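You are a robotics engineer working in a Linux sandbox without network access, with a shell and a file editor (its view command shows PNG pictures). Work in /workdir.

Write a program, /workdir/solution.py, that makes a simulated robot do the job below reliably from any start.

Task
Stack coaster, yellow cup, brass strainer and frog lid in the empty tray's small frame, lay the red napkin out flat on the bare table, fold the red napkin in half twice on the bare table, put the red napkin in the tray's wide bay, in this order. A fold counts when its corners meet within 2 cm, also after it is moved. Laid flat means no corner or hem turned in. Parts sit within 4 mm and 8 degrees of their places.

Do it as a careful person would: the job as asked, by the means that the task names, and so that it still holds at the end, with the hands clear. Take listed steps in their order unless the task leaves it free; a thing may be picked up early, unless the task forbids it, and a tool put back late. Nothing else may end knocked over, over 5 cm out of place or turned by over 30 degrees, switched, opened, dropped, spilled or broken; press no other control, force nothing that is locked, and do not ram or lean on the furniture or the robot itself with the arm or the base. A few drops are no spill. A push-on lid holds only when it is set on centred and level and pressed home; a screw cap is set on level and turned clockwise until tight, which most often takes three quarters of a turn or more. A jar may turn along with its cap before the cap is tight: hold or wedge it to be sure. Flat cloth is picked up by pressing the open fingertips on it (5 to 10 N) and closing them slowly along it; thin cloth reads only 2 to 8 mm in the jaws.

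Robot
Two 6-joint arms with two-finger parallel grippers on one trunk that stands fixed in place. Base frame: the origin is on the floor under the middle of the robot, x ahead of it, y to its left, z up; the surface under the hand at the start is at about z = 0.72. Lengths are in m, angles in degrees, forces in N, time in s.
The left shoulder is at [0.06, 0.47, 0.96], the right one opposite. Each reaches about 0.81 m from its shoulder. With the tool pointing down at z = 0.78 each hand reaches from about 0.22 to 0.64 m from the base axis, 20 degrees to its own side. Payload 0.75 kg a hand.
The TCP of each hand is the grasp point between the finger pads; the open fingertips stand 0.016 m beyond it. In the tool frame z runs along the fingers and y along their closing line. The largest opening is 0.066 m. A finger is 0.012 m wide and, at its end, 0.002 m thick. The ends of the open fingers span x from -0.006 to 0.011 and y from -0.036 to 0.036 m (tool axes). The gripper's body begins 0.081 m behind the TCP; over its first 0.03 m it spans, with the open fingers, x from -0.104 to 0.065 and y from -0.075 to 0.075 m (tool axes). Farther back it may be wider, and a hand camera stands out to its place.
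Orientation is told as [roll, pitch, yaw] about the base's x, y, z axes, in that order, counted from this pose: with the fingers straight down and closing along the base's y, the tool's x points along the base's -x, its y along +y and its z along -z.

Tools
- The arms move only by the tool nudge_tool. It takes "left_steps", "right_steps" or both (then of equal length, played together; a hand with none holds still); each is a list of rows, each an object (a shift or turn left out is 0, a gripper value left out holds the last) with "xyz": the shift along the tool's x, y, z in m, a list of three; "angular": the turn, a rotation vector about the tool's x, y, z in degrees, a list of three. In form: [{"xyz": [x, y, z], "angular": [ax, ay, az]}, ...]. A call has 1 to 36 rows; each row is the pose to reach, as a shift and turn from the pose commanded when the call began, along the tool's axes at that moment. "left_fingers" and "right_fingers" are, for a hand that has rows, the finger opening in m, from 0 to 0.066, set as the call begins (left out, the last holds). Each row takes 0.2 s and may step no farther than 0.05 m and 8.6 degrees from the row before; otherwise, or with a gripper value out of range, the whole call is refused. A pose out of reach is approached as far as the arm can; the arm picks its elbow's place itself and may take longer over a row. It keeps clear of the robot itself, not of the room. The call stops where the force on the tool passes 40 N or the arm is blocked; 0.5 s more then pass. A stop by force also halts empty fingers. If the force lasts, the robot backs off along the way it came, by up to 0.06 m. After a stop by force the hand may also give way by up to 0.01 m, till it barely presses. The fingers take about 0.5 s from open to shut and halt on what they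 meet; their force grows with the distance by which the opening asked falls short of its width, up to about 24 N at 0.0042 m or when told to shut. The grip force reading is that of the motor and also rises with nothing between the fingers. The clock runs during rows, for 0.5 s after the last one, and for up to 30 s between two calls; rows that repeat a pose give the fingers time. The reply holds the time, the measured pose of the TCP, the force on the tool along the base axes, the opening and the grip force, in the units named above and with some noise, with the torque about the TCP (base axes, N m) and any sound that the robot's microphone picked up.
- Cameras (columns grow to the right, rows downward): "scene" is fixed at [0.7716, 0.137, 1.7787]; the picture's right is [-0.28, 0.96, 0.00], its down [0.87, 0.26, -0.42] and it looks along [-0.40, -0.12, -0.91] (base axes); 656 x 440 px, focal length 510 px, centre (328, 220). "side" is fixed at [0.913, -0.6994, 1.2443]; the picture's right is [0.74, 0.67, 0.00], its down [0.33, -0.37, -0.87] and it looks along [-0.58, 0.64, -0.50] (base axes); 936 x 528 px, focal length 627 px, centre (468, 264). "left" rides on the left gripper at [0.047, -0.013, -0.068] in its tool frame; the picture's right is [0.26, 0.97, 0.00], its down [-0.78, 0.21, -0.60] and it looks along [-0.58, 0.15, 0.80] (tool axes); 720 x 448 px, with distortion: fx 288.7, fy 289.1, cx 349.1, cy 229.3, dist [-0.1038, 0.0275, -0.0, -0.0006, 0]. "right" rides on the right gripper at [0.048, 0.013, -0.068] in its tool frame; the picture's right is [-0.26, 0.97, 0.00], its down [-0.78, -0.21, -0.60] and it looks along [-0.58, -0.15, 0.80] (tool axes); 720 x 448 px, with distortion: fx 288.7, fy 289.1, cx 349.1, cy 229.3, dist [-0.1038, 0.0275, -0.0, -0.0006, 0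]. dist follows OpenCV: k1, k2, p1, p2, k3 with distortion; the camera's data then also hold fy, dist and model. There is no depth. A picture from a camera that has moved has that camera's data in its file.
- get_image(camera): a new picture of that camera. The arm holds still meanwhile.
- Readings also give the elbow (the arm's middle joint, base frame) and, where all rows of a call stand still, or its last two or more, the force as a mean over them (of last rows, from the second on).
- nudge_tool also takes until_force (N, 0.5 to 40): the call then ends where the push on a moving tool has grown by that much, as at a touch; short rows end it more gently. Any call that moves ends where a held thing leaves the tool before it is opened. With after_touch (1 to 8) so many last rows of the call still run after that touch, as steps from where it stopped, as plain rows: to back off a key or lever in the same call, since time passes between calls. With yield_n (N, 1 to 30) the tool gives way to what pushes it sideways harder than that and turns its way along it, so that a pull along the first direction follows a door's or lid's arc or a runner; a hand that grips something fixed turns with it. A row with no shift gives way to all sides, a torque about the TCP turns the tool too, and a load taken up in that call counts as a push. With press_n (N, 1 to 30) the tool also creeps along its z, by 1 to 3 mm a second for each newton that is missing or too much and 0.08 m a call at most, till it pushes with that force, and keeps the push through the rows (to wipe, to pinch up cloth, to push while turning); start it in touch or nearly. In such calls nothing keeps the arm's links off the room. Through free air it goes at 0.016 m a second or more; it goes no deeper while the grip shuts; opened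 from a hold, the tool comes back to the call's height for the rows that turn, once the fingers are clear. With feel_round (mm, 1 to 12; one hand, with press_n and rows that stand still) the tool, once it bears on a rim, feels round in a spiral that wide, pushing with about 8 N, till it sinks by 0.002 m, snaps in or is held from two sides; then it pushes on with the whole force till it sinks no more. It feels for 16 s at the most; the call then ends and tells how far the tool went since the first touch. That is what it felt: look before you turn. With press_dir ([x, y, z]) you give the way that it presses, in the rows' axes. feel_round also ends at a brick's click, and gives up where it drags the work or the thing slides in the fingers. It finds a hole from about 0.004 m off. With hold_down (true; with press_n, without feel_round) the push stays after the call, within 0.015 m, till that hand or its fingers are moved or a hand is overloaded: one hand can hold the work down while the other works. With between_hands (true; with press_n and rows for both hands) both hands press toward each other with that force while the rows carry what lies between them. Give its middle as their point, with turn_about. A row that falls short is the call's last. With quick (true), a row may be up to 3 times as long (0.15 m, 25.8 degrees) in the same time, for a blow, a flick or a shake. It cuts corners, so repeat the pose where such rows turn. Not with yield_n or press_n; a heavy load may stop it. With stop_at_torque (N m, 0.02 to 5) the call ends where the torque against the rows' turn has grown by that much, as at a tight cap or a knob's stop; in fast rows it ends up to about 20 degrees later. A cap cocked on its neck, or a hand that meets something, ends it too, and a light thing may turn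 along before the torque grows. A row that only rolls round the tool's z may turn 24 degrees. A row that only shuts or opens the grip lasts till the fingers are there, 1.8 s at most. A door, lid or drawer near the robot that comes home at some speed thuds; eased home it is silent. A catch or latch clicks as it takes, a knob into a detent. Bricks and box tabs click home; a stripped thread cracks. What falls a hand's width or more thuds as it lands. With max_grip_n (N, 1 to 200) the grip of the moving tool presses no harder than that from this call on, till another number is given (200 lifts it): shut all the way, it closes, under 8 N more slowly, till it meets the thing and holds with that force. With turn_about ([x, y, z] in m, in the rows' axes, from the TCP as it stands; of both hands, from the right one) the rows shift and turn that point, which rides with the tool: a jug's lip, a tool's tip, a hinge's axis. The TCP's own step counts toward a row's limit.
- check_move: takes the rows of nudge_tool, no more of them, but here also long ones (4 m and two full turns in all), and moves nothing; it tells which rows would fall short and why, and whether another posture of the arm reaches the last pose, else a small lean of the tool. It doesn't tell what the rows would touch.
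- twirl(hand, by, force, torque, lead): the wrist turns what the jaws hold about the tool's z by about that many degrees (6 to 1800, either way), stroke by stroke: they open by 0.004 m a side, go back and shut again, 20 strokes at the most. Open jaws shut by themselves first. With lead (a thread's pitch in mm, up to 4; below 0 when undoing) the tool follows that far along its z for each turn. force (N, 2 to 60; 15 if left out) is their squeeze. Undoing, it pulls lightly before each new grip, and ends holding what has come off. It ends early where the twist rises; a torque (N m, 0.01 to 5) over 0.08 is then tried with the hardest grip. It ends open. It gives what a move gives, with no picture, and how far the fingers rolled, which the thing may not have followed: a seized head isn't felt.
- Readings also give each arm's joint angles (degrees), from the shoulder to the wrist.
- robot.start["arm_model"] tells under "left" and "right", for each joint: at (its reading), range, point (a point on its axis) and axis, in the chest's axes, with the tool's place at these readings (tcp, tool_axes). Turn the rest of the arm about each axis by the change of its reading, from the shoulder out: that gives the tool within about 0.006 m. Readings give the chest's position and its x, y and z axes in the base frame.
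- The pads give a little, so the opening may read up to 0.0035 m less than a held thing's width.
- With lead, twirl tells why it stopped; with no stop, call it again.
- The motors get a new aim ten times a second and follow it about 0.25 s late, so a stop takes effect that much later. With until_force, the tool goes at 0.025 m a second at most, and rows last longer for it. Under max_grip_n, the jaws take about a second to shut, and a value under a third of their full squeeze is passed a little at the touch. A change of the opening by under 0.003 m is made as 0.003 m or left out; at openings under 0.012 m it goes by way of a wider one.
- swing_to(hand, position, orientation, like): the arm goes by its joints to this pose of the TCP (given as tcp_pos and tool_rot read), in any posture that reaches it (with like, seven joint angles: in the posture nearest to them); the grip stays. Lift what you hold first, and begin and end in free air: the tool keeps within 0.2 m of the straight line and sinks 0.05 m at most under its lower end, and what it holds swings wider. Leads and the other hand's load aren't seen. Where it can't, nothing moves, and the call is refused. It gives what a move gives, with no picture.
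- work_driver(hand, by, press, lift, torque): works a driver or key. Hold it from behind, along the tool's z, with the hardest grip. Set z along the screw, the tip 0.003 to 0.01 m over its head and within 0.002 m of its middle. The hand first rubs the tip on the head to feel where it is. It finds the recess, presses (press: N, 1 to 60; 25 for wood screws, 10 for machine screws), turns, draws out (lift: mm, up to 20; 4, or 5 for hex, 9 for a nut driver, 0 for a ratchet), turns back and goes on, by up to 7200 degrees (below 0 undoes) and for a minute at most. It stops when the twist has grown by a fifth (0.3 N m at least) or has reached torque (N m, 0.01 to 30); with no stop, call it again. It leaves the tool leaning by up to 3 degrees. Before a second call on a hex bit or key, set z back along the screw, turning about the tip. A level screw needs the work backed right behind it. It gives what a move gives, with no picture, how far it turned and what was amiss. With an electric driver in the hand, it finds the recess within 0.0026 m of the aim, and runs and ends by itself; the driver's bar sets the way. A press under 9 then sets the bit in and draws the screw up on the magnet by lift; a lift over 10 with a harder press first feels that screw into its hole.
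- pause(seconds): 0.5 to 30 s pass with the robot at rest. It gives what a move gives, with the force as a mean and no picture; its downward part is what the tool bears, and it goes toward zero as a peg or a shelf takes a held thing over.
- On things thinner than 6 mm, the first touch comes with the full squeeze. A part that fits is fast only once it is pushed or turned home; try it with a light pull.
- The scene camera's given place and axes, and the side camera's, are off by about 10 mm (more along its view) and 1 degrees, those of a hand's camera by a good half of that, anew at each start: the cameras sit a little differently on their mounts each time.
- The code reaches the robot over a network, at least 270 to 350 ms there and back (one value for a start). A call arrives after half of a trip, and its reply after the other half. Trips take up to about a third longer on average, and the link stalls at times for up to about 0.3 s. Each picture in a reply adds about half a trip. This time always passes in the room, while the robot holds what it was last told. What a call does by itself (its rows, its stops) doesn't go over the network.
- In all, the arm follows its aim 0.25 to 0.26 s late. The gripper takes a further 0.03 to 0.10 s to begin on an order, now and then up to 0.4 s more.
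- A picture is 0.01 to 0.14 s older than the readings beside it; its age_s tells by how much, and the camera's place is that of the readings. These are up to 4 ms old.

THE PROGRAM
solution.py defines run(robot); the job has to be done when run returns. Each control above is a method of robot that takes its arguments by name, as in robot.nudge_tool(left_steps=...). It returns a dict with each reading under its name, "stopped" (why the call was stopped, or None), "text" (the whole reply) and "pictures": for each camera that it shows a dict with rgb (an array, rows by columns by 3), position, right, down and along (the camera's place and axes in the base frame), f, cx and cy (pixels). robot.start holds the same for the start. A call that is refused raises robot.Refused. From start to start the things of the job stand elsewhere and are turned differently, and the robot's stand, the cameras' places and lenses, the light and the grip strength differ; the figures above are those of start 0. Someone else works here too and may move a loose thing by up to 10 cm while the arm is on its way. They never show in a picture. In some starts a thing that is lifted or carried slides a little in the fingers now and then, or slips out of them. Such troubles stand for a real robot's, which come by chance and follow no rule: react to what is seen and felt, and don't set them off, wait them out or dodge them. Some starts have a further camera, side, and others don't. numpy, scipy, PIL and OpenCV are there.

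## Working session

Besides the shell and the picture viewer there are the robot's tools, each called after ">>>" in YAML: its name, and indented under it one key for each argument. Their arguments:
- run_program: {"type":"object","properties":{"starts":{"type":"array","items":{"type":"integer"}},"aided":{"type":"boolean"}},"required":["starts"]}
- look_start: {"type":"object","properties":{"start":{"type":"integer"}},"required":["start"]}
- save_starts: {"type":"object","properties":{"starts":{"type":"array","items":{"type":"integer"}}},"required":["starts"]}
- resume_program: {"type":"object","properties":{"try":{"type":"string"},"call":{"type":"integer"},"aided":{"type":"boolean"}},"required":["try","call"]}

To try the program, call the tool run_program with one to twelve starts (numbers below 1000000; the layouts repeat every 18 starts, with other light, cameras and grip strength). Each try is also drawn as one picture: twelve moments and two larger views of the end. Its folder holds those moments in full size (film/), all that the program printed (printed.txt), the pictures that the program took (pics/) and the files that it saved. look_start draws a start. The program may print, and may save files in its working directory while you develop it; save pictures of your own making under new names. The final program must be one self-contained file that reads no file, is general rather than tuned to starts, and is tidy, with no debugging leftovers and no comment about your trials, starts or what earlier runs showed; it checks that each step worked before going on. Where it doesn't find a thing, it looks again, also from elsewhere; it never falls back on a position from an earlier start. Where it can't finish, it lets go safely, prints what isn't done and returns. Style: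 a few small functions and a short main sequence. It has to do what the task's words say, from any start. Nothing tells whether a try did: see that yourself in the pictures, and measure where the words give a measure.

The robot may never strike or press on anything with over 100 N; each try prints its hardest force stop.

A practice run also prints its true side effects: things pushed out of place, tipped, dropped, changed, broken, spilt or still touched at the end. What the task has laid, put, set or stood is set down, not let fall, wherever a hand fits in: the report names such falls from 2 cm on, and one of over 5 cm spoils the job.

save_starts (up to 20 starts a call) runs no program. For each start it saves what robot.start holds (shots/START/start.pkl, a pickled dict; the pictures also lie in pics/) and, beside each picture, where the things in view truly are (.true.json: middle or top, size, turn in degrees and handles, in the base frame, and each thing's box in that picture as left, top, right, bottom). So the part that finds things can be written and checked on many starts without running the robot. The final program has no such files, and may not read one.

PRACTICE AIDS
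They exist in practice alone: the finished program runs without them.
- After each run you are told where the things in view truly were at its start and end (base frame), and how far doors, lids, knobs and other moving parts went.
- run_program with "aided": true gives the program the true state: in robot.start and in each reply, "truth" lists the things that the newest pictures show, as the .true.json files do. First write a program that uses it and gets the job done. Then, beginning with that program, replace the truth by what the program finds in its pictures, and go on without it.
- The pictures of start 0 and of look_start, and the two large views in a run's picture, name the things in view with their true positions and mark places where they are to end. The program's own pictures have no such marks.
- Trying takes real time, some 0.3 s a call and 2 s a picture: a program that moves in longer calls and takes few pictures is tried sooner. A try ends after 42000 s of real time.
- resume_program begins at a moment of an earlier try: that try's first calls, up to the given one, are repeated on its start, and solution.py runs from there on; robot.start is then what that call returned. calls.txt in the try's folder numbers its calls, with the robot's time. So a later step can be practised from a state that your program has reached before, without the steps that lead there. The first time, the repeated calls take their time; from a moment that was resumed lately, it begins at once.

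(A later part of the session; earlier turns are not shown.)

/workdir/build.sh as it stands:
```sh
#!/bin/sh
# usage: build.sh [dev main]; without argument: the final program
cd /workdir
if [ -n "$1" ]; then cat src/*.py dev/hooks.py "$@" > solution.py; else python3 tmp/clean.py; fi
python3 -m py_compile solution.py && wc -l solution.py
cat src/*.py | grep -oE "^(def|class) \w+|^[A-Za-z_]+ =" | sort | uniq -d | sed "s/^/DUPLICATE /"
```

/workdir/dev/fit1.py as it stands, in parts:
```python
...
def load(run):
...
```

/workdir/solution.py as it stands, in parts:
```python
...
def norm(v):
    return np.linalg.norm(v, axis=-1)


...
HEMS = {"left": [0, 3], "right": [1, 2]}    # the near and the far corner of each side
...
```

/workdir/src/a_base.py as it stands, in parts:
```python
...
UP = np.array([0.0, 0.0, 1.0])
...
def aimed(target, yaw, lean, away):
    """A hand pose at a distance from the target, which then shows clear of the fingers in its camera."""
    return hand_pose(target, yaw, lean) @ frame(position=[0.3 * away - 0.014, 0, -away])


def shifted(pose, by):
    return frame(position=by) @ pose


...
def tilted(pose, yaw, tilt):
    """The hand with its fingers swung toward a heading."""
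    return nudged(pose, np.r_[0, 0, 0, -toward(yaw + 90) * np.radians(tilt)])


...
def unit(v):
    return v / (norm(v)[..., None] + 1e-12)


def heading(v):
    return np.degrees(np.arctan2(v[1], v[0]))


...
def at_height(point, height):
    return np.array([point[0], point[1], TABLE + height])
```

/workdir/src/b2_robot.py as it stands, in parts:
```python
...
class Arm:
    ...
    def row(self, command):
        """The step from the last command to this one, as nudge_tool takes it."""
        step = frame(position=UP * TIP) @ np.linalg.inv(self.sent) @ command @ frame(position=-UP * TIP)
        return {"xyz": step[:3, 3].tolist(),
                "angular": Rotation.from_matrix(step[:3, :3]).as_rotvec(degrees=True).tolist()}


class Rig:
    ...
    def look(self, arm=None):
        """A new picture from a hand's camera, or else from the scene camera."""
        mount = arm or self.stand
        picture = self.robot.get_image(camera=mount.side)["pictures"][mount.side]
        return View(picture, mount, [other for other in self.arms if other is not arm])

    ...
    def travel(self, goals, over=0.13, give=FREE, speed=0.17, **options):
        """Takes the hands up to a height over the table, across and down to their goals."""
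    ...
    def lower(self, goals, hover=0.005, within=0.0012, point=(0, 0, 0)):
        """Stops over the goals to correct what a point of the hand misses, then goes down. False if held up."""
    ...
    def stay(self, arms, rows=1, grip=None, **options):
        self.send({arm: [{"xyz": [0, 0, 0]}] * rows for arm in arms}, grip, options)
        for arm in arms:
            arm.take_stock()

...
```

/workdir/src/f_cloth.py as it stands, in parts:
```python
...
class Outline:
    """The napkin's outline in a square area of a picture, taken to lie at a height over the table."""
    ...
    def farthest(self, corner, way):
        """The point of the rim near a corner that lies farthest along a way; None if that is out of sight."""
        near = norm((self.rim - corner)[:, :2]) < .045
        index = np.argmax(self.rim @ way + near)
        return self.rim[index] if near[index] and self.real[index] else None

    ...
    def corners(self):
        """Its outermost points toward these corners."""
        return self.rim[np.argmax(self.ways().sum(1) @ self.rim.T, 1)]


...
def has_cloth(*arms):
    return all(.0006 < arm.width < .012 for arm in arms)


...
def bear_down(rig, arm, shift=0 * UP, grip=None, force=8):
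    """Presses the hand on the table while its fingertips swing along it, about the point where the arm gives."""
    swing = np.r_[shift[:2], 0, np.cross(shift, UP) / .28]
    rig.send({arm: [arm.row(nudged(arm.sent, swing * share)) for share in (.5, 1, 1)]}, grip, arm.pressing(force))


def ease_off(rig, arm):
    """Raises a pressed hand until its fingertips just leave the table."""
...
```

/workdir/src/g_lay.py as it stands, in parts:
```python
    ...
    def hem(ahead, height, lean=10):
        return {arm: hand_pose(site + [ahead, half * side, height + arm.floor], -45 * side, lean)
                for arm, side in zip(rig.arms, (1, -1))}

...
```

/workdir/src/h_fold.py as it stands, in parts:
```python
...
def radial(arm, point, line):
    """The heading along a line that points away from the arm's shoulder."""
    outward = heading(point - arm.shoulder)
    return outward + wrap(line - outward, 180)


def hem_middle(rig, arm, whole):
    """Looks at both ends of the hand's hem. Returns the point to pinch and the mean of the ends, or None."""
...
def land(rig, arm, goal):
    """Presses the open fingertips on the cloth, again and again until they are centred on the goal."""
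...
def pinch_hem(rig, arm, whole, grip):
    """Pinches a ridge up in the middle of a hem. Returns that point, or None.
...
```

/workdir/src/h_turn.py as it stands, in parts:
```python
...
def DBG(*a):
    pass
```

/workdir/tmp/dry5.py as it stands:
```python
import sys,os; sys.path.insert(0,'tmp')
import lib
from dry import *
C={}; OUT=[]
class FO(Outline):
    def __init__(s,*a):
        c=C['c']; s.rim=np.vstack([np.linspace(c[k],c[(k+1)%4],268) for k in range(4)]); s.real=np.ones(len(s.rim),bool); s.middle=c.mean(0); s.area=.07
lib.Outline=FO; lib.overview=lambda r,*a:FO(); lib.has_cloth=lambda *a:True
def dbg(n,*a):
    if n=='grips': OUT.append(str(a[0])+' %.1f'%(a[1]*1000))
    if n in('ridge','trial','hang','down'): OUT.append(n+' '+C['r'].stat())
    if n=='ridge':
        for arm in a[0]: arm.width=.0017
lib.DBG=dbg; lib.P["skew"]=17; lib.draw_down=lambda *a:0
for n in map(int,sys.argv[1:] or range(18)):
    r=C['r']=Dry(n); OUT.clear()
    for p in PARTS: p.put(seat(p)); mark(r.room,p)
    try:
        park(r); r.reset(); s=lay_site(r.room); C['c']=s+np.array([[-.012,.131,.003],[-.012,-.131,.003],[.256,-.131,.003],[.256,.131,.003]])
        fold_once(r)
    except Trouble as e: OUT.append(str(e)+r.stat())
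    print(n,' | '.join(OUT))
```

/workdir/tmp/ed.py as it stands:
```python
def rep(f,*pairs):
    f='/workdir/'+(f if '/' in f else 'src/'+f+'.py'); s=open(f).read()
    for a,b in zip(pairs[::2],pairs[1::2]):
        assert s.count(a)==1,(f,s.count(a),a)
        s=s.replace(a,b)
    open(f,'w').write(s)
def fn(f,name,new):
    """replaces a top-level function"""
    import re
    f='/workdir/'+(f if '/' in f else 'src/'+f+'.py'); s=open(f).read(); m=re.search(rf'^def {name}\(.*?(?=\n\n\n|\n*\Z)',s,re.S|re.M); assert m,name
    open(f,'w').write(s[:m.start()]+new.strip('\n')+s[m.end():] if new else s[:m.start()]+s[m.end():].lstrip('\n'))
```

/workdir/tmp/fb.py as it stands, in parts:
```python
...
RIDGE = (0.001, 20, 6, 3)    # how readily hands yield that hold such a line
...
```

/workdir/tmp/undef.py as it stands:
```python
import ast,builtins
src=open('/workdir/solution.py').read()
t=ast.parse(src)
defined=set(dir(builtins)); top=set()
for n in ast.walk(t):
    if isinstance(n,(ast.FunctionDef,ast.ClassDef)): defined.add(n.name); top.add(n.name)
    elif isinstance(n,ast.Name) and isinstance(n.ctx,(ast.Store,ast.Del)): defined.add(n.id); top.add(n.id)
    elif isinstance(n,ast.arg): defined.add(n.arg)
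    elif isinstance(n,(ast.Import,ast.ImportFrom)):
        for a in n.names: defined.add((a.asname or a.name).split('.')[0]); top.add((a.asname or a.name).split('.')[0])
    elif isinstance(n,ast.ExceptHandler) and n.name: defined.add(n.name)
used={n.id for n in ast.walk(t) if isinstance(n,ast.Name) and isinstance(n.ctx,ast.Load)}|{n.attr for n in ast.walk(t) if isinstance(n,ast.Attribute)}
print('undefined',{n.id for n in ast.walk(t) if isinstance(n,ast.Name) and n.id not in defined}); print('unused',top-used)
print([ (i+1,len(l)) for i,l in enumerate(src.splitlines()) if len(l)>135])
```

```bash
cd /workdir; cmp solution.py bak/final_252.py && echo same; cat > tmp/m252.py <<'E'
import numpy as np
D={422:[[0.465,0.438,0.729],[0.465,0.434,0.728],[0.466,0.425,0.732],[0.466,0.436,0.73]],
423:[[0.474,0.314,0.737],[0.474,0.303,0.73],[0.472,0.308,0.739],[0.474,0.318,0.738]],
424:[[0.45,0.36,0.742],[0.444,0.353,0.734],[0.474,0.356,0.744],[0.468,0.341,0.727]],
425:[[0.458,0.531,0.727],[0.459,0.525,0.727],[0.461,0.523,0.728],[0.458,0.53,0.728]],
426:[[0.554,0.546,0.727],[0.537,0.496,0.731],[0.548,0.534,0.731],[0.542,0.538,0.732]],
427:[[0.46,0.537,0.733],[0.462,0.529,0.727],[0.458,0.532,0.735],[0.46,0.538,0.734]],
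428:[[0.474,0.527,0.738],[0.474,0.524,0.727],[0.472,0.507,0.739],[0.474,0.518,0.734]],
429:[[0.516,0.447,0.727],[0.499,0.434,0.727],[0.509,0.473,0.753],[0.512,0.456,0.727]],
430:[[0.412,0.374,0.73],[0.387,0.399,0.735],[0.419,0.328,0.727],[0.423,0.352,0.729]],
431:[[0.418,0.481,0.729],[0.419,0.478,0.727],[0.41,0.463,0.736],[0.41,0.474,0.729]],
432:[[0.422,-0.006,0.722],[0.417,-0.017,0.721],[0.433,-0.101,0.736],[0.443,-0.067,0.731]],
439:[[0.467,0.425,0.727],[0.463,0.424,0.727],[0.471,0.418,0.741],[0.473,0.419,0.728]]}
for k,c in D.items():
    c=np.array(c); d=c[:,None]-c[None]
    print(k,'xy %.1f'%(np.linalg.norm(d[...,:2],axis=-1).max()*1000),'3D %.1f'%(np.linalg.norm(d,axis=-1).max()*1000))
E
python3 tmp/m252.py; ls runs/252_start424; head -c 1200 runs/252_start424/calls.txt; ls runs/252_start424/pics/*_scene.png | wc -l; cat runs/252_start424/pics/$(ls runs/252_start424/pics | grep scene.json | tail -1)
```

```text
same
422 xy 13.0 3D 13.4
423 xy 15.0 3D 17.0
424 xy 30.1 3D 31.8
425 xy 8.5 3D 8.6
426 xy 52.8 3D 53.0
427 xy 9.2 3D 11.6
428 xy 20.1 3D 20.9
429 xy 40.3 3D 47.9
430 xy 77.9 3D 78.3
431 xy 19.7 3D 20.9
432 xy 95.6 3D 96.7
439 xy 11.2 3D 17.2
calls.txt
film
film.png
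pics
printed.txt
solution.py
1 4.8 s nudge_tool
2 5.2 s get_image
3 10.7 s nudge_tool
4 11.0 s get_image
5 15.1 s nudge_tool
6 15.5 s get_image
7 16.1 s get_image
8 19.2 s nudge_tool
9 21.1 s nudge_tool
10 21.4 s get_image
11 22.0 s get_image
12 26.0 s nudge_tool
13 26.3 s get_image
14 26.8 s get_image
15 32.9 s nudge_tool
16 33.2 s get_image
17 33.8 s get_image
18 40.5 s nudge_tool
19 40.8 s get_image
20 41.5 s get_image
21 46.6 s nudge_tool
22 47.0 s get_image
23 47.6 s get_image
24 52.4 s nudge_tool
25 52.7 s get_image
26 53.3 s get_image
27 63.9 s nudge_tool
28 64.2 s get_image
29 67.3 s nudge_tool
30 69.0 s nudge_tool
31 70.7 s nudge_tool
32 72.4 s nudge_tool
33 78.8 s nudge_tool
34 79.9 s nudge_tool
35 80.3 s get_image
36 87.4 s nudge_tool
37 87.8 s get_image
38 90.2 s nudge_tool
39 90.6 s get_image
40 91.9 s nudge_tool
41 93.5 s nudge_tool
42 94.7 s nudge_tool
43 96.7 s nudge_tool
44 98.2 s nudge_tool
45 103.5 s nudge_tool
46 104.6 s nudge_tool
47 105.0 s get_image
48 106.2 s nudge_tool
49 106.6 s get_image
50 108.0 s nudge_tool
51 109.7 s nudge_tool
52 111.0 s nudge_tool
53 112.5 s nudge_tool
54 113.8 s nudge_tool
55 119.9 s nudge_tool
56 120.3 s get_image
57 125.0 s nudge_tool
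58 125.4 s get_image
59 16
{"position": [0.7744, -0.1621, 1.7337], "right": [0.1288, 0.9917, 0.0], "down": [0.9194, -0.1195, -0.3747], "along": [-0.3716, 0.0483, -0.9271], "f": 467.2, "cx": 328.0, "cy": 220.0, "age_s": 0.098}
```

```bash
cd /workdir; cat > tmp/us.py <<'E'
import sys,glob,json,cv2,numpy as np
run,starts,size,n=sys.argv[1],sys.argv[2].split(),int(sys.argv[3]),int(sys.argv[4])
def top(f):
    im=cv2.imread(f); j=json.load(open(f[:-4]+'.json')); R=np.array([j['right'],j['down'],j['along']]); p=np.array(j['position'])
    def warp(mx,my,r,s):
        x,y=np.meshgrid(np.linspace(r,-r,s)+mx,np.linspace(r,-r,s)+my,indexing='ij'); q=(np.dstack([x,y,0*x+.725])-p)@R.T
        return cv2.remap(im,(q[...,0]/q[...,2]*j['f']+j['cx']).astype('f'),(q[...,1]/q[...,2]*j['f']+j['cy']).astype('f'),cv2.INTER_CUBIC),x,y
    w,x,y=warp(.45,.05,.55,400); b,g,r=w.astype(float).transpose(2,0,1); m=((r>1.9*g)&(r>80)&(b>.75*g)).astype('uint8')
    k,l,st,_=cv2.connectedComponentsWithStats(m)
    c=(.45,0) if k<2 else (lambda s:(x[s].mean(),y[s].mean()))(l==1+np.argmax(st[1:,4]))
    o=warp(*c,.17,size)[0]; cv2.putText(o,f.split('start')[1][:3]+':'+f[-13:-10],(2,12),0,.42,(255,0,0),1); return o
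rows=[]
for s in starts:
    fs=sorted(glob.glob(f'runs/{run}_start{s}/pics/*_scene.png')); k=[int(f[-13:-10]) for f in fs]
    fs=[f for f,a,b in zip(fs,k,k[1:]+[9999]) if b-a>4][-n:]
    ims=[top(f) for f in fs]; rows.append(np.hstack(ims+[np.zeros_like(ims[0])]*(n-len(ims))))
cv2.imwrite('tmp/v.png',np.vstack(rows))
E
python3 tmp/us.py 252 '424 426 429 430 432 428' 230 6
```

```text
(no output)
```

View /workdir/tmp/v.png

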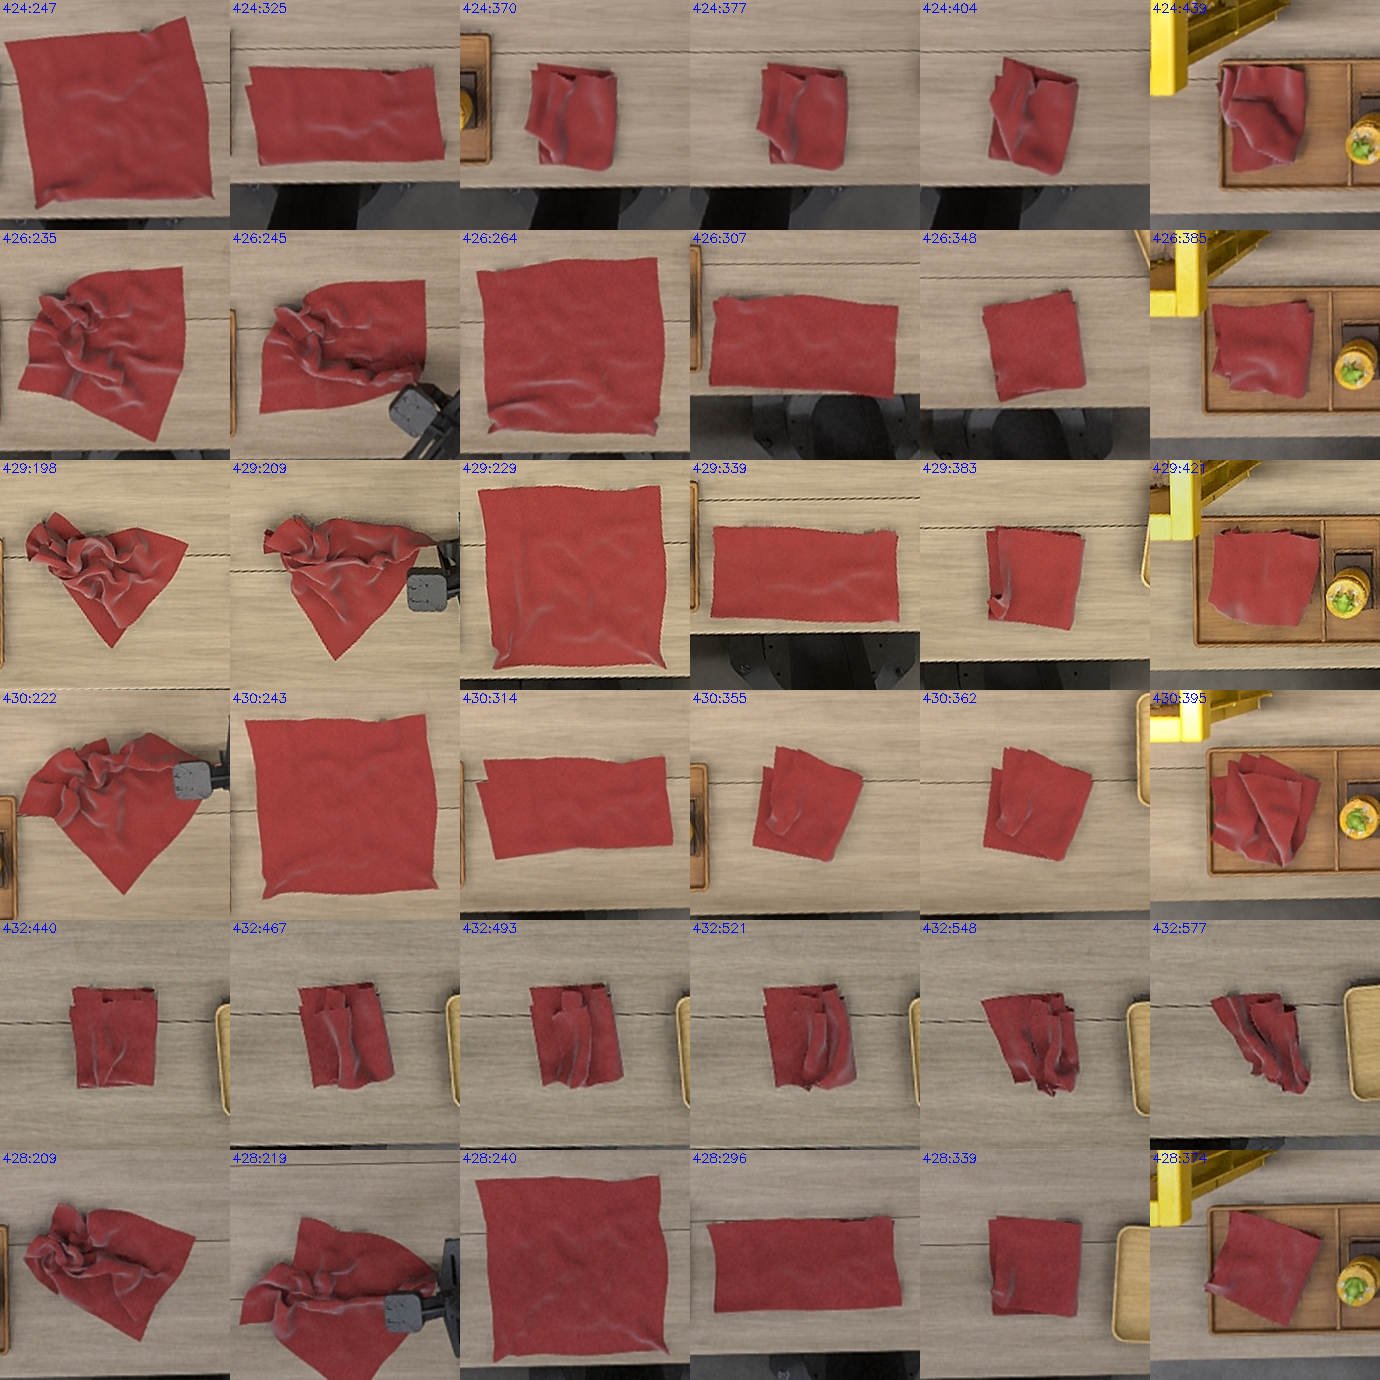

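```bash
cd /workdir; for d in runs/252_*; do echo -n "${d:14} "; ls $d/pics/*.png | sed 's/.*\///; s/.png//' | awk -F_ '$1+0>150{printf "%s", ($2=="scene"?" |"$1:substr($2,1,1))}'; echo; done; cat runs/252_start430/pics/$(ls runs/252_start430/pics | grep "2[6-9]._left.json" | head -1)
```

```text
422 llll |170llllll |204 |205r |219r |228l |252 |253rrrrrrll |344 |345lrlrrr |383 |384 |391rl |427
423 rrrrllllllllll |252llllll |279 |280r |293 |302r |311l |330 |331rrrrll |389 |390lrlrrr |434 |435 |442rl |476
424 llllllllll |200 |201r |216r |226l |246 |247rrllllll |324 |325lrlrrr |369 |370 |377rl |404rl |439
425 llllll |190 |191r |216 |226r |235l |254 |255rrrrrrrrllll |387 |388lrlrrr |427 |428 |435rl |472
426 ll |163 |164r |193 |204 |215 |226 |235r |245l |263 |264rrll |306 |307lrlrrr |346 |347 |348rl |385
427 llll |176 |177r |202r |212l |232 |233rrrrrrll |305 |306lrlrrr |346 |347 |348rl |382
428 llllll |184 |185r |209r |219l |239 |240rrllll |295 |296lrlrrr |337 |338 |339rl |374
429 llll |173 |174r |198r |209l |228 |229rrrrrrrrllll |338 |339lrlrrr |381 |382 |383rl |421
430 llllllll |196 |197r |213r |222l |242 |243rrllllll |313 |314lrlrrr |354 |355 |362rl |395
431 ll |165 |166r |181r |192l |212 |213rrrrll |271 |272lrlrrr |313 |314 |315rl |350
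432 llllllllll |214 |215r |229r |240l |259 |260rrllllll |334 |335lrlrrr |376 |377 |384rl |412rl |440rl |467rl |493rl |521rl |548rl |577rl
439 lllllll |182 |183r |208r |218l |240 |255 |271 |272rrll |318 |319lrlrrr |359 |360 |361rl |397
{"position": [0.506, 0.1588, 0.8842], "right": [0.9276, 0.3653, 0.0786], "down": [0.2357, -0.7355, 0.6353], "along": [0.2899, -0.5708, -0.7683], "f": 288.7, "cx": 349.1, "cy": 229.3, "fy": 289.1, "dist": [-0.1038, 0.0275, -0.0, -0.0006, 0], "model": "radial", "age_s": 0.023}
```

```bash
cd /workdir; cat > tmp/uc.py <<'E'
import sys,glob,json,cv2,numpy as np,re
run=sys.argv[1]
def end(f,far,side):
    im=cv2.imread(f); j=json.load(open(f[:-4]+'.json')); R=np.array([j['right'],j['down'],j['along']]); p=np.array(j['position'])
    b,g,r=im.astype(float).transpose(2,0,1); m=((r>1.7*g)&(r>60)&(b>.7*g)).astype('uint8'); m=cv2.morphologyEx(m,cv2.MORPH_OPEN,np.ones((3,3)))
    v,u=np.nonzero(m); K=np.array([[j['f'],0,j['cx']],[0,j['fy'],j['cy']],[0,0,1]])
    n=cv2.undistortPoints(np.c_[u,v].astype('f')[:,None],K,np.array(j['dist']))[:,0]; d=np.c_[n,np.ones(len(n))]@R
    q=p+d*((.724-p[2])/d[:,2])[:,None]; c=p+R[2]*((.724-p[2])/R[2,2]); q=q[np.linalg.norm(q-(c+p*[1,1,0]+[0,0,.724])/2,axis=1)<.1]
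    return q[np.argmax(q@[1 if far else -1,.6*side,0])][:2]*1000
for d in sorted(glob.glob(f'runs/{run}_*')):
    fs=sorted(glob.glob(d+'/pics/*.png')); s=''.join({'scene':'|','left':'l','right':'r','side':''}[f[:-4].split('_')[-1]] or 's' for f in fs)
    for m in re.finditer(r'\|\|((?:rr)+)((?:ll)+)\|',s):
        if m.start()<30: continue
        o=[]
        for g,side in ((1,-1),(2,1)):
            F=fs[m.start(g):m.end(g)]; E=np.array([[end(F[k],0,side),end(F[k+1],1,side)] for k in range(0,len(F),2)])
            calls=np.diff([int(f.split('/')[-1][:3]) for f in fs[m.start(g):m.end(g)+1:2]])
            o.append(f"{'RL'[g-1]} len {np.linalg.norm(E[0,1]-E[0,0]):.0f} {np.diff(E[...,0],axis=0).round().astype(int).tolist()} calls {calls.tolist()}")
        print(d[-3:],*o)
E
python3 tmp/uc.py 252
```

```text
422 R len 262 [[-1, -13], [1, 4]] calls [15, 25, 17] L len 273 [] calls [32]
423 R len 266 [[7, 11]] calls [14, 15] L len 268 [] calls [27]
424 R len 268 [] calls [16] L len 238 [[3, -13], [-1, -11]] calls [15, 19, 25]
425 R len 274 [[5, -12], [1, -4], [2, 2]] calls [16, 27, 16, 19] L len 270 [[1, -4]] calls [24, 28]Traceback (most recent call last):
  File "/workdir/tmp/uc.py", line 16, in <module>
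    F=fs[m.start(g):m.end(g)]; E=np.array([[end(F[k],0,side),end(F[k+1],1,side)] for k in range(0,len(F),2)])
                                                             ~~~^^^^^^^^^^^^^^^
  File "/workdir/tmp/uc.py", line 9, in end
    return q[np.argmax(q@[1 if far else -1,.6*side,0])][:2]*1000
             ~~~~~~~~~^^^^^^^^^^^^^^^^^^^^^^^^^^^^^^^^
    return _wrapfunc(a, 'argmax', axis=axis, out=out, **kwds)
    return bound(*args, **kwds)
ValueError: attempt to get argmax of an empty sequence
```

```bash
cd /workdir; cat > tmp/uv.py <<'E'
import sys,glob,json,cv2,numpy as np,re
run=sys.argv[1]; rows=[]; S=230
def warp(f,c=None):
    im=cv2.imread(f); j=json.load(open(f[:-4]+'.json')); R=np.array([j['right'],j['down'],j['along']]); p=np.array(j['position'])
    if c is None: c=p+R[2]*((.724-p[2])/R[2,2])*.6
    x,y=np.meshgrid(np.linspace(.115,-.115,S)+c[0],np.linspace(.115,-.115,S)+c[1],indexing='ij'); q=(np.dstack([x,y,0*x+.724])-p)@R.T
    a,b=q[...,0]/q[...,2],q[...,1]/q[...,2]; r=a*a+b*b; k=1-.1038*r+.0275*r*r
    o=cv2.remap(im,(a*k*j['f']+j['cx']).astype('f'),(b*k*j['fy']+j['cy']).astype('f'),cv2.INTER_LINEAR); o[::20,::4]=255;o[::4,::20]=255
    cv2.putText(o,f.split('start')[1][:3]+':'+f.split('/')[-1][:5],(2,12),0,.42,(255,0,0),1); return o,c
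for st in sys.argv[2].split():
    fs=sorted(glob.glob(f'runs/{run}_start{st[:3]}/pics/*.png')); s=''.join({'scene':'|','left':'l','right':'r','side':''}[f[:-4].split('_')[-1]] or 's' for f in fs)
    m=list(re.finditer(r'\|\|((?:rr)+)((?:ll)+)\|',s))[-1]; g=1 if st[3:]=='r' else 2; F=fs[m.start(g):m.end(g)][:6]; row=[]
    for k in (0,1):
        c=None
        for f in F[k::2]: o,c=warp(f,c); row.append(o)
    rows.append(np.hstack(row+[o*0]*(6-len(row))))
cv2.imwrite('tmp/v.png',np.vstack(rows))
E
python3 tmp/uv.py 252 '424 430 432 425r 429r'
```

```text
(no output)
```

View /workdir/tmp/v.png

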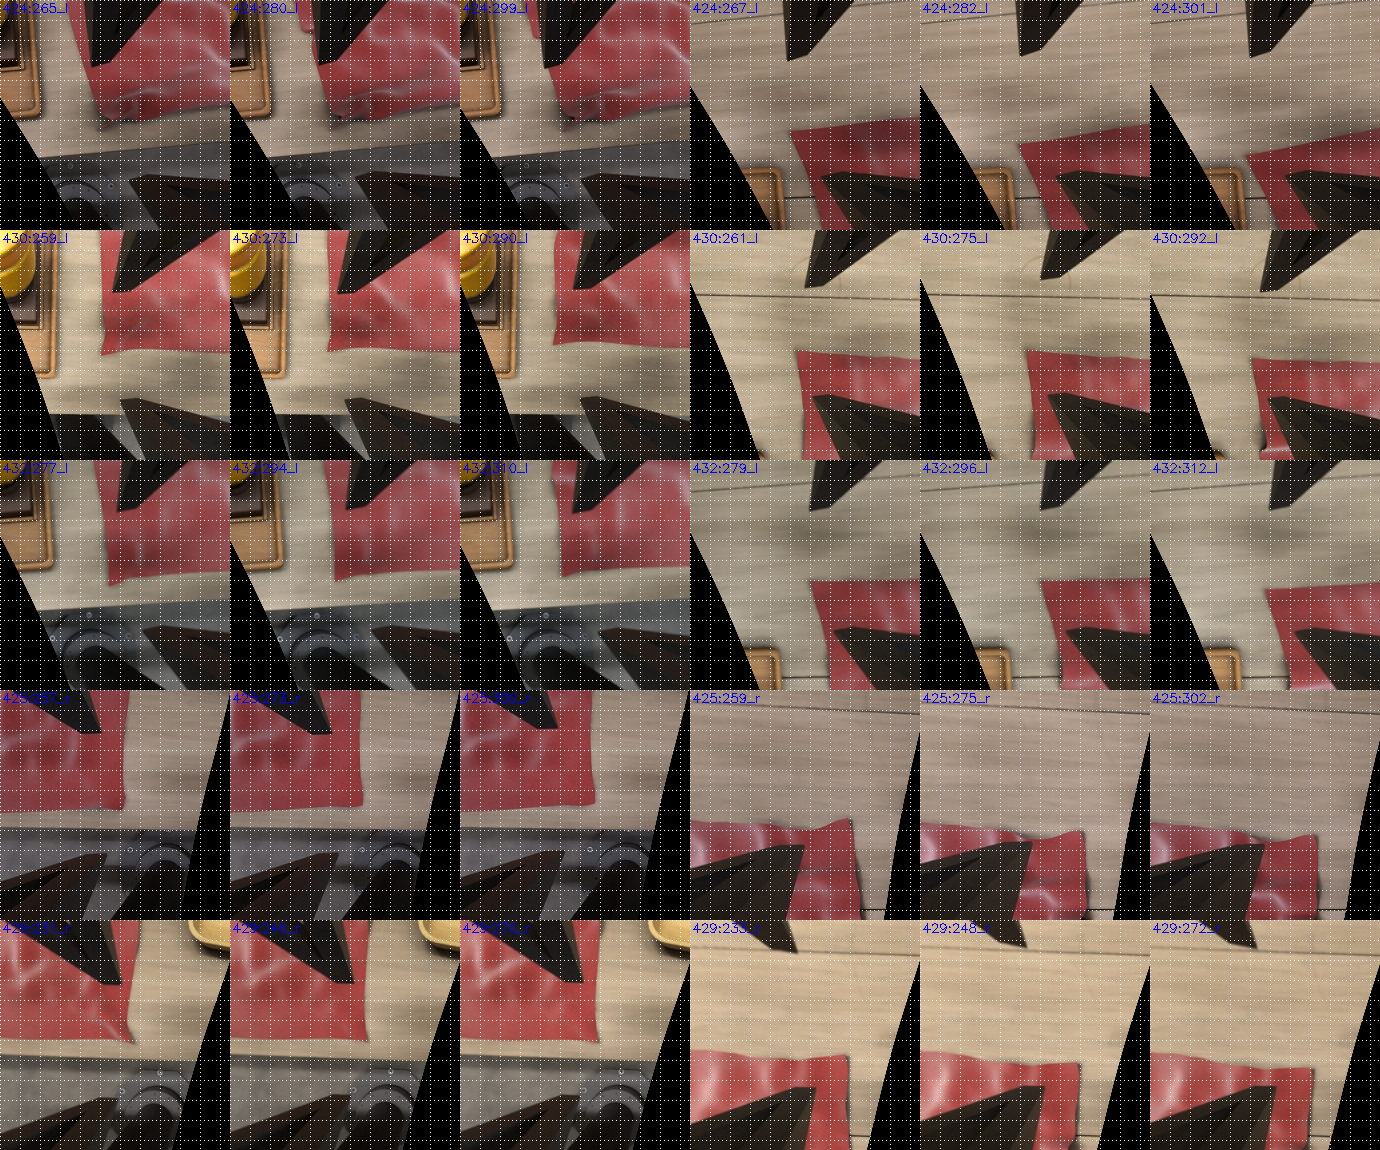

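```bash
cd /workdir/tmp; cat > e6.py <<'E'
from ed import *
fn('h_fold','hem_middle','''def hem_middle(rig, arm, whole, seen):
    """The point that is to be pinched on the hand's hem, or None. Looks at its ends, and adds them to those seen.

    The first sight sets the point. Later it follows mainly the near end, as a missed pinch pleats the far half.
    """
    middle, (near, far), rims, ends = whole.corners().mean(0), whole.corners()[HEMS[arm.side]], [whole.rim], []
    along = unit(far - near)
    out = np.cross(along, UP) * np.sign(np.cross(along, UP) @ (near - middle))
    for corner, way in ((near, -along), (far, along)):
        rig.travel({arm: aimed(at_height(corner, 0), radial(arm, middle, heading(out)), 0, .09)}, over=.07, grip=.06)
        outline = Outline(rig.look(arm), .6 * corner + .4 * middle, .14)
        rims.append(outline.rim[outline.real])
        ends.append(outline.farthest(corner, way + .3 * out))
        if ends[-1] is None:
            return None
    seen.append(np.array(ends))
    near, far = seen[0] + [.75, .25] @ (seen[-1] - seen[0])
    quarter = max(norm(far - near), .26) / 4
    point = far - along * (quarter + .0705) if arm is rig.left else near + along * (quarter + .066)
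    rim = np.vstack(rims) - point
    rim = rim[(np.abs(rim @ along) < .03) & (np.abs(rim @ out) < .035)]
    return at_height(point + out * (np.median(rim @ out) - .014), .002) if len(rim) >= 30 else None
''')
fn('h_fold','pinch_hem','''def pinch_hem(rig, arm, whole, grip):
    """Pinches a ridge up in the middle of a hem. Returns that point, or None.

    If it gets too little, it pinches anew. Where the near finger has pushed the hem along, the far one is set lower.
    """
    seen, dip = [], 0
    for width in (.035, .036, .037, .038, .036, .038):
        point = hem_middle(rig, arm, whole, seen)
        if point is None:
            return None
        along = unit(seen[0][1] - seen[0][0])
        if len(seen) > 1:
            dip = np.clip(dip + np.clip(500 * (seen[-1] - seen[-2]).mean(0) @ along, -1, 1.5), -.3, 3)
        goal = shifted(tilted(grip, heading(along), -dip), point)
        rig.travel({arm: shifted(goal, UP * .04)}, over=.06, give=RIDGE, grip=width, max_grip_n=200)
        DBG('before', {arm: goal}, width)
        land(rig, arm, goal)
        DBG('stage', {arm: goal}, width)
        for share in (.75, .5):
            bear_down(rig, arm, goal[:3, 1] * ((goal[:3, 3] - arm.tip) @ goal[:3, 1]) * .8, share * width)
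            DBG('stage', {arm: goal}, width)
        ease_off(rig, arm)
        rig.stay([arm], grip=0)
        DBG('ridge', {arm: goal})
        if arm.width > .00135:
            break
    return point if has_cloth(arm) else None
''')
E
python3 e6.py; cd ..; (timeout 100 python3 tmp/dry5.py 0 2>&1 | cut -c1-330); for d in runs/251_start413 runs/249_* runs/248_* runs/242_*; do n=$(grep -n -i "force.*stop\|stop.*force\|STOP" $d/dev.txt | grep -v "stop_at\|left the tool" | head -1 | cut -d: -f1); if [ -n "$n" ]; then echo "== $d $n"; head -n $n $d/dev.txt | grep RES | tail -2 | cut -c1-150; sed -n "${n}p" $d/dev.txt | cut -c1-400; fi; done
```

```text
0 [15 15] 0.0 | ridge 20/43/82 | ridge 12/33/56 | trial 19/35/81
== runs/251_start413 412
RES  close r (2, [-3, 0, 2], 85, 83, 90)
RES  pressed r [0, -1, 0] -0.6
#197 t=362.8 rt=476 2 {'press_n': 6, 'press_dir': [0.17946155528169508, 0.011019180048525638, 0.9837032722558833], 'right_fingers': 0.0} r:[0.3936, -0.1025, 0.7393][0.6, -10.4, 82.8] F[1.3, 1.6, 0.7] w0.0246 stopped in row 1 (right hand): the force on the tool passed its limit at 47 N (the readings are from after the stop); the commanded pose is now the measured one ['stopped in row 1 (right hand)
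== runs/249_start402 505
RES  close r (2, [1, -2, 2], 93, 98, 90)
RES  pressed r [3, 1, 2] -0.1
#241 t=410.9 rt=470 2 {'press_n': 6, 'press_dir': [0.17211067563739954, 0.001959873685964325, 0.9850756692898128], 'right_fingers': 0.0} r:[0.4349, -0.0776, 0.7387][-2.2, -9.8, 97.8] F[-1.1, -1.0, 0.7] w0.0265 stopped in row 1 (right hand): the force on the tool passed its limit at 42 N (the readings are from after the stop); the commanded pose is now the measured one ['stopped in row 1 (right han
== runs/248_start393 398
RES  close r (2, [-1, -4, 2], 117, 119, 90)
RES  pressed r [2, -1, 0] -0.1
#191 t=357.4 rt=425 2 {'press_n': 6, 'press_dir': [0.6499335904882181, 0.001446329580292162, 0.7599896289330781], 'right_fingers': 0.0} r:[0.5228, -0.0256, 0.7361][1.3, -39.6, 86.0] F[3.2, 2.8, -1.4] w0.0015 stopped in row 1 (right hand): the force on the tool passed its limit at 40 N (the readings are from after the stop); the commanded pose is now the measured one ['stopped in row 1 (right hand)
== runs/248_start395 321
RES  close r (2, [-2, -3, 2], 101, 99, 91)
RES  pressed r [1, -3, 1] -0.9
#155 t=289.7 rt=349 2 {'press_n': 6, 'press_dir': [0.1763832627936141, 0.014847908696904884, 0.9842095733194258], 'right_fingers': 0.0} r:[0.422, -0.1023, 0.7394][1.5, -10.5, 97.6] F[-4.0, -2.2, 0.1] w0.0258 stopped in row 1 (right hand): the force on the tool passed its limit at 45 N (the readings are from after the stop); the commanded pose is now the measured one ['stopped in row 1 (right hand)
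== runs/242_start377 334
RES  close r (2, [-3, -2, 2], 97, 95, 89)
RES  pressed r [2, 0, 0] -0.2
#161 t=296.2 rt=340 2 {'press_n': 6, 'press_dir': [0.1793289723115104, 0.002628392327101566, 0.9837856530990234], 'right_fingers': 0.0} r:[0.3984, -0.1058, 0.7393][1.4, -10.6, 94.3] F[-2.9, -2.0, 1.9] w0.0014 stopped in row 1 (right hand): the force on the tool passed its limit at 46 N (the readings are from after the stop); the commanded pose is now the measured one ['stopped in row 1 (right hand
== runs/242_start381 522
RES  close l (1, [2, -2, 2], -1, 3, 87)
RES  pressed l [3, 0, 1] 0.1
#250 t=459.8 rt=511 2 {'press_n': 6, 'press_dir': [0.5780306247977365, -0.0015497638954291852, 0.8160135997811594], 'left_fingers': 0.0} l:[0.3527, 0.0778, 0.7383][-0.7, -35.4, 0.2] F[0.7, -3.0, -0.3] w0.0431 stopped in row 1 (left hand): the force on the tool passed its limit at 40 N (the readings are from after the stop); the commanded pose is now the measured one ['stopped in row 1 (left hand):
== runs/242_start384 425
RES  close r (2, [-1, -3, 2], 95, 94, 90)
RES  pressed r [3, -2, 0] -0.3
#204 t=364.9 rt=397 2 {'press_n': 6, 'press_dir': [0.17786918867259746, 0.004705833743797709, 0.9840428887247382], 'right_fingers': 0.0} r:[0.4363, -0.0901, 0.7386][-2.6, -9.8, 100.2] F[5.9, 4.9, -0.3] w0.0311 stopped in row 1 (right hand): the force on the tool passed its limit at 46 N (the readings are from after the stop); the commanded pose is now the measured one ['stopped in row 1 (right han
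```

```bash
cd /workdir; ./build.sh; python3 tmp/undef.py; cp solution.py bak/final_253.py; cp -r src bak/src_253; python3 - <<'E'
import sys; sys.argv=['x','0']
src=open('/workdir/tmp/dry5.py').read().replace("for arm in a[0]: arm.width=.0017","C['k']=C.get('k',0)+1; C['c']=C['c']+[.004,0,0]\n        for arm in a[0]: arm.width=.0017*(C['k']%3==0); print(arm.side,a[0][arm][:3,3].round(4),np.degrees(a[0][arm][2,1]*np.sign(a[0][arm][0,1])).round(1))")
exec(src)
E
```

```text
1948 solution.py
undefined set()
unused {'__init__', '_'}
[]
right [ 0.41  -0.118  0.725] 0.8
right [ 0.414 -0.118  0.725] -0.6
right [ 0.418 -0.118  0.725] -2.1
left [0.426 0.096 0.725] 0.8
left [0.43  0.096 0.725] -0.6
left [0.434 0.096 0.725] -2.1
0 [15 15] 0.0 | ridge 20/43/82 | ridge 21/45/83 | ridge 21/47/83 | ridge 12/35/56 | ridge 13/37/56 | ridge 14/39/56 | trial 21/40/82
```

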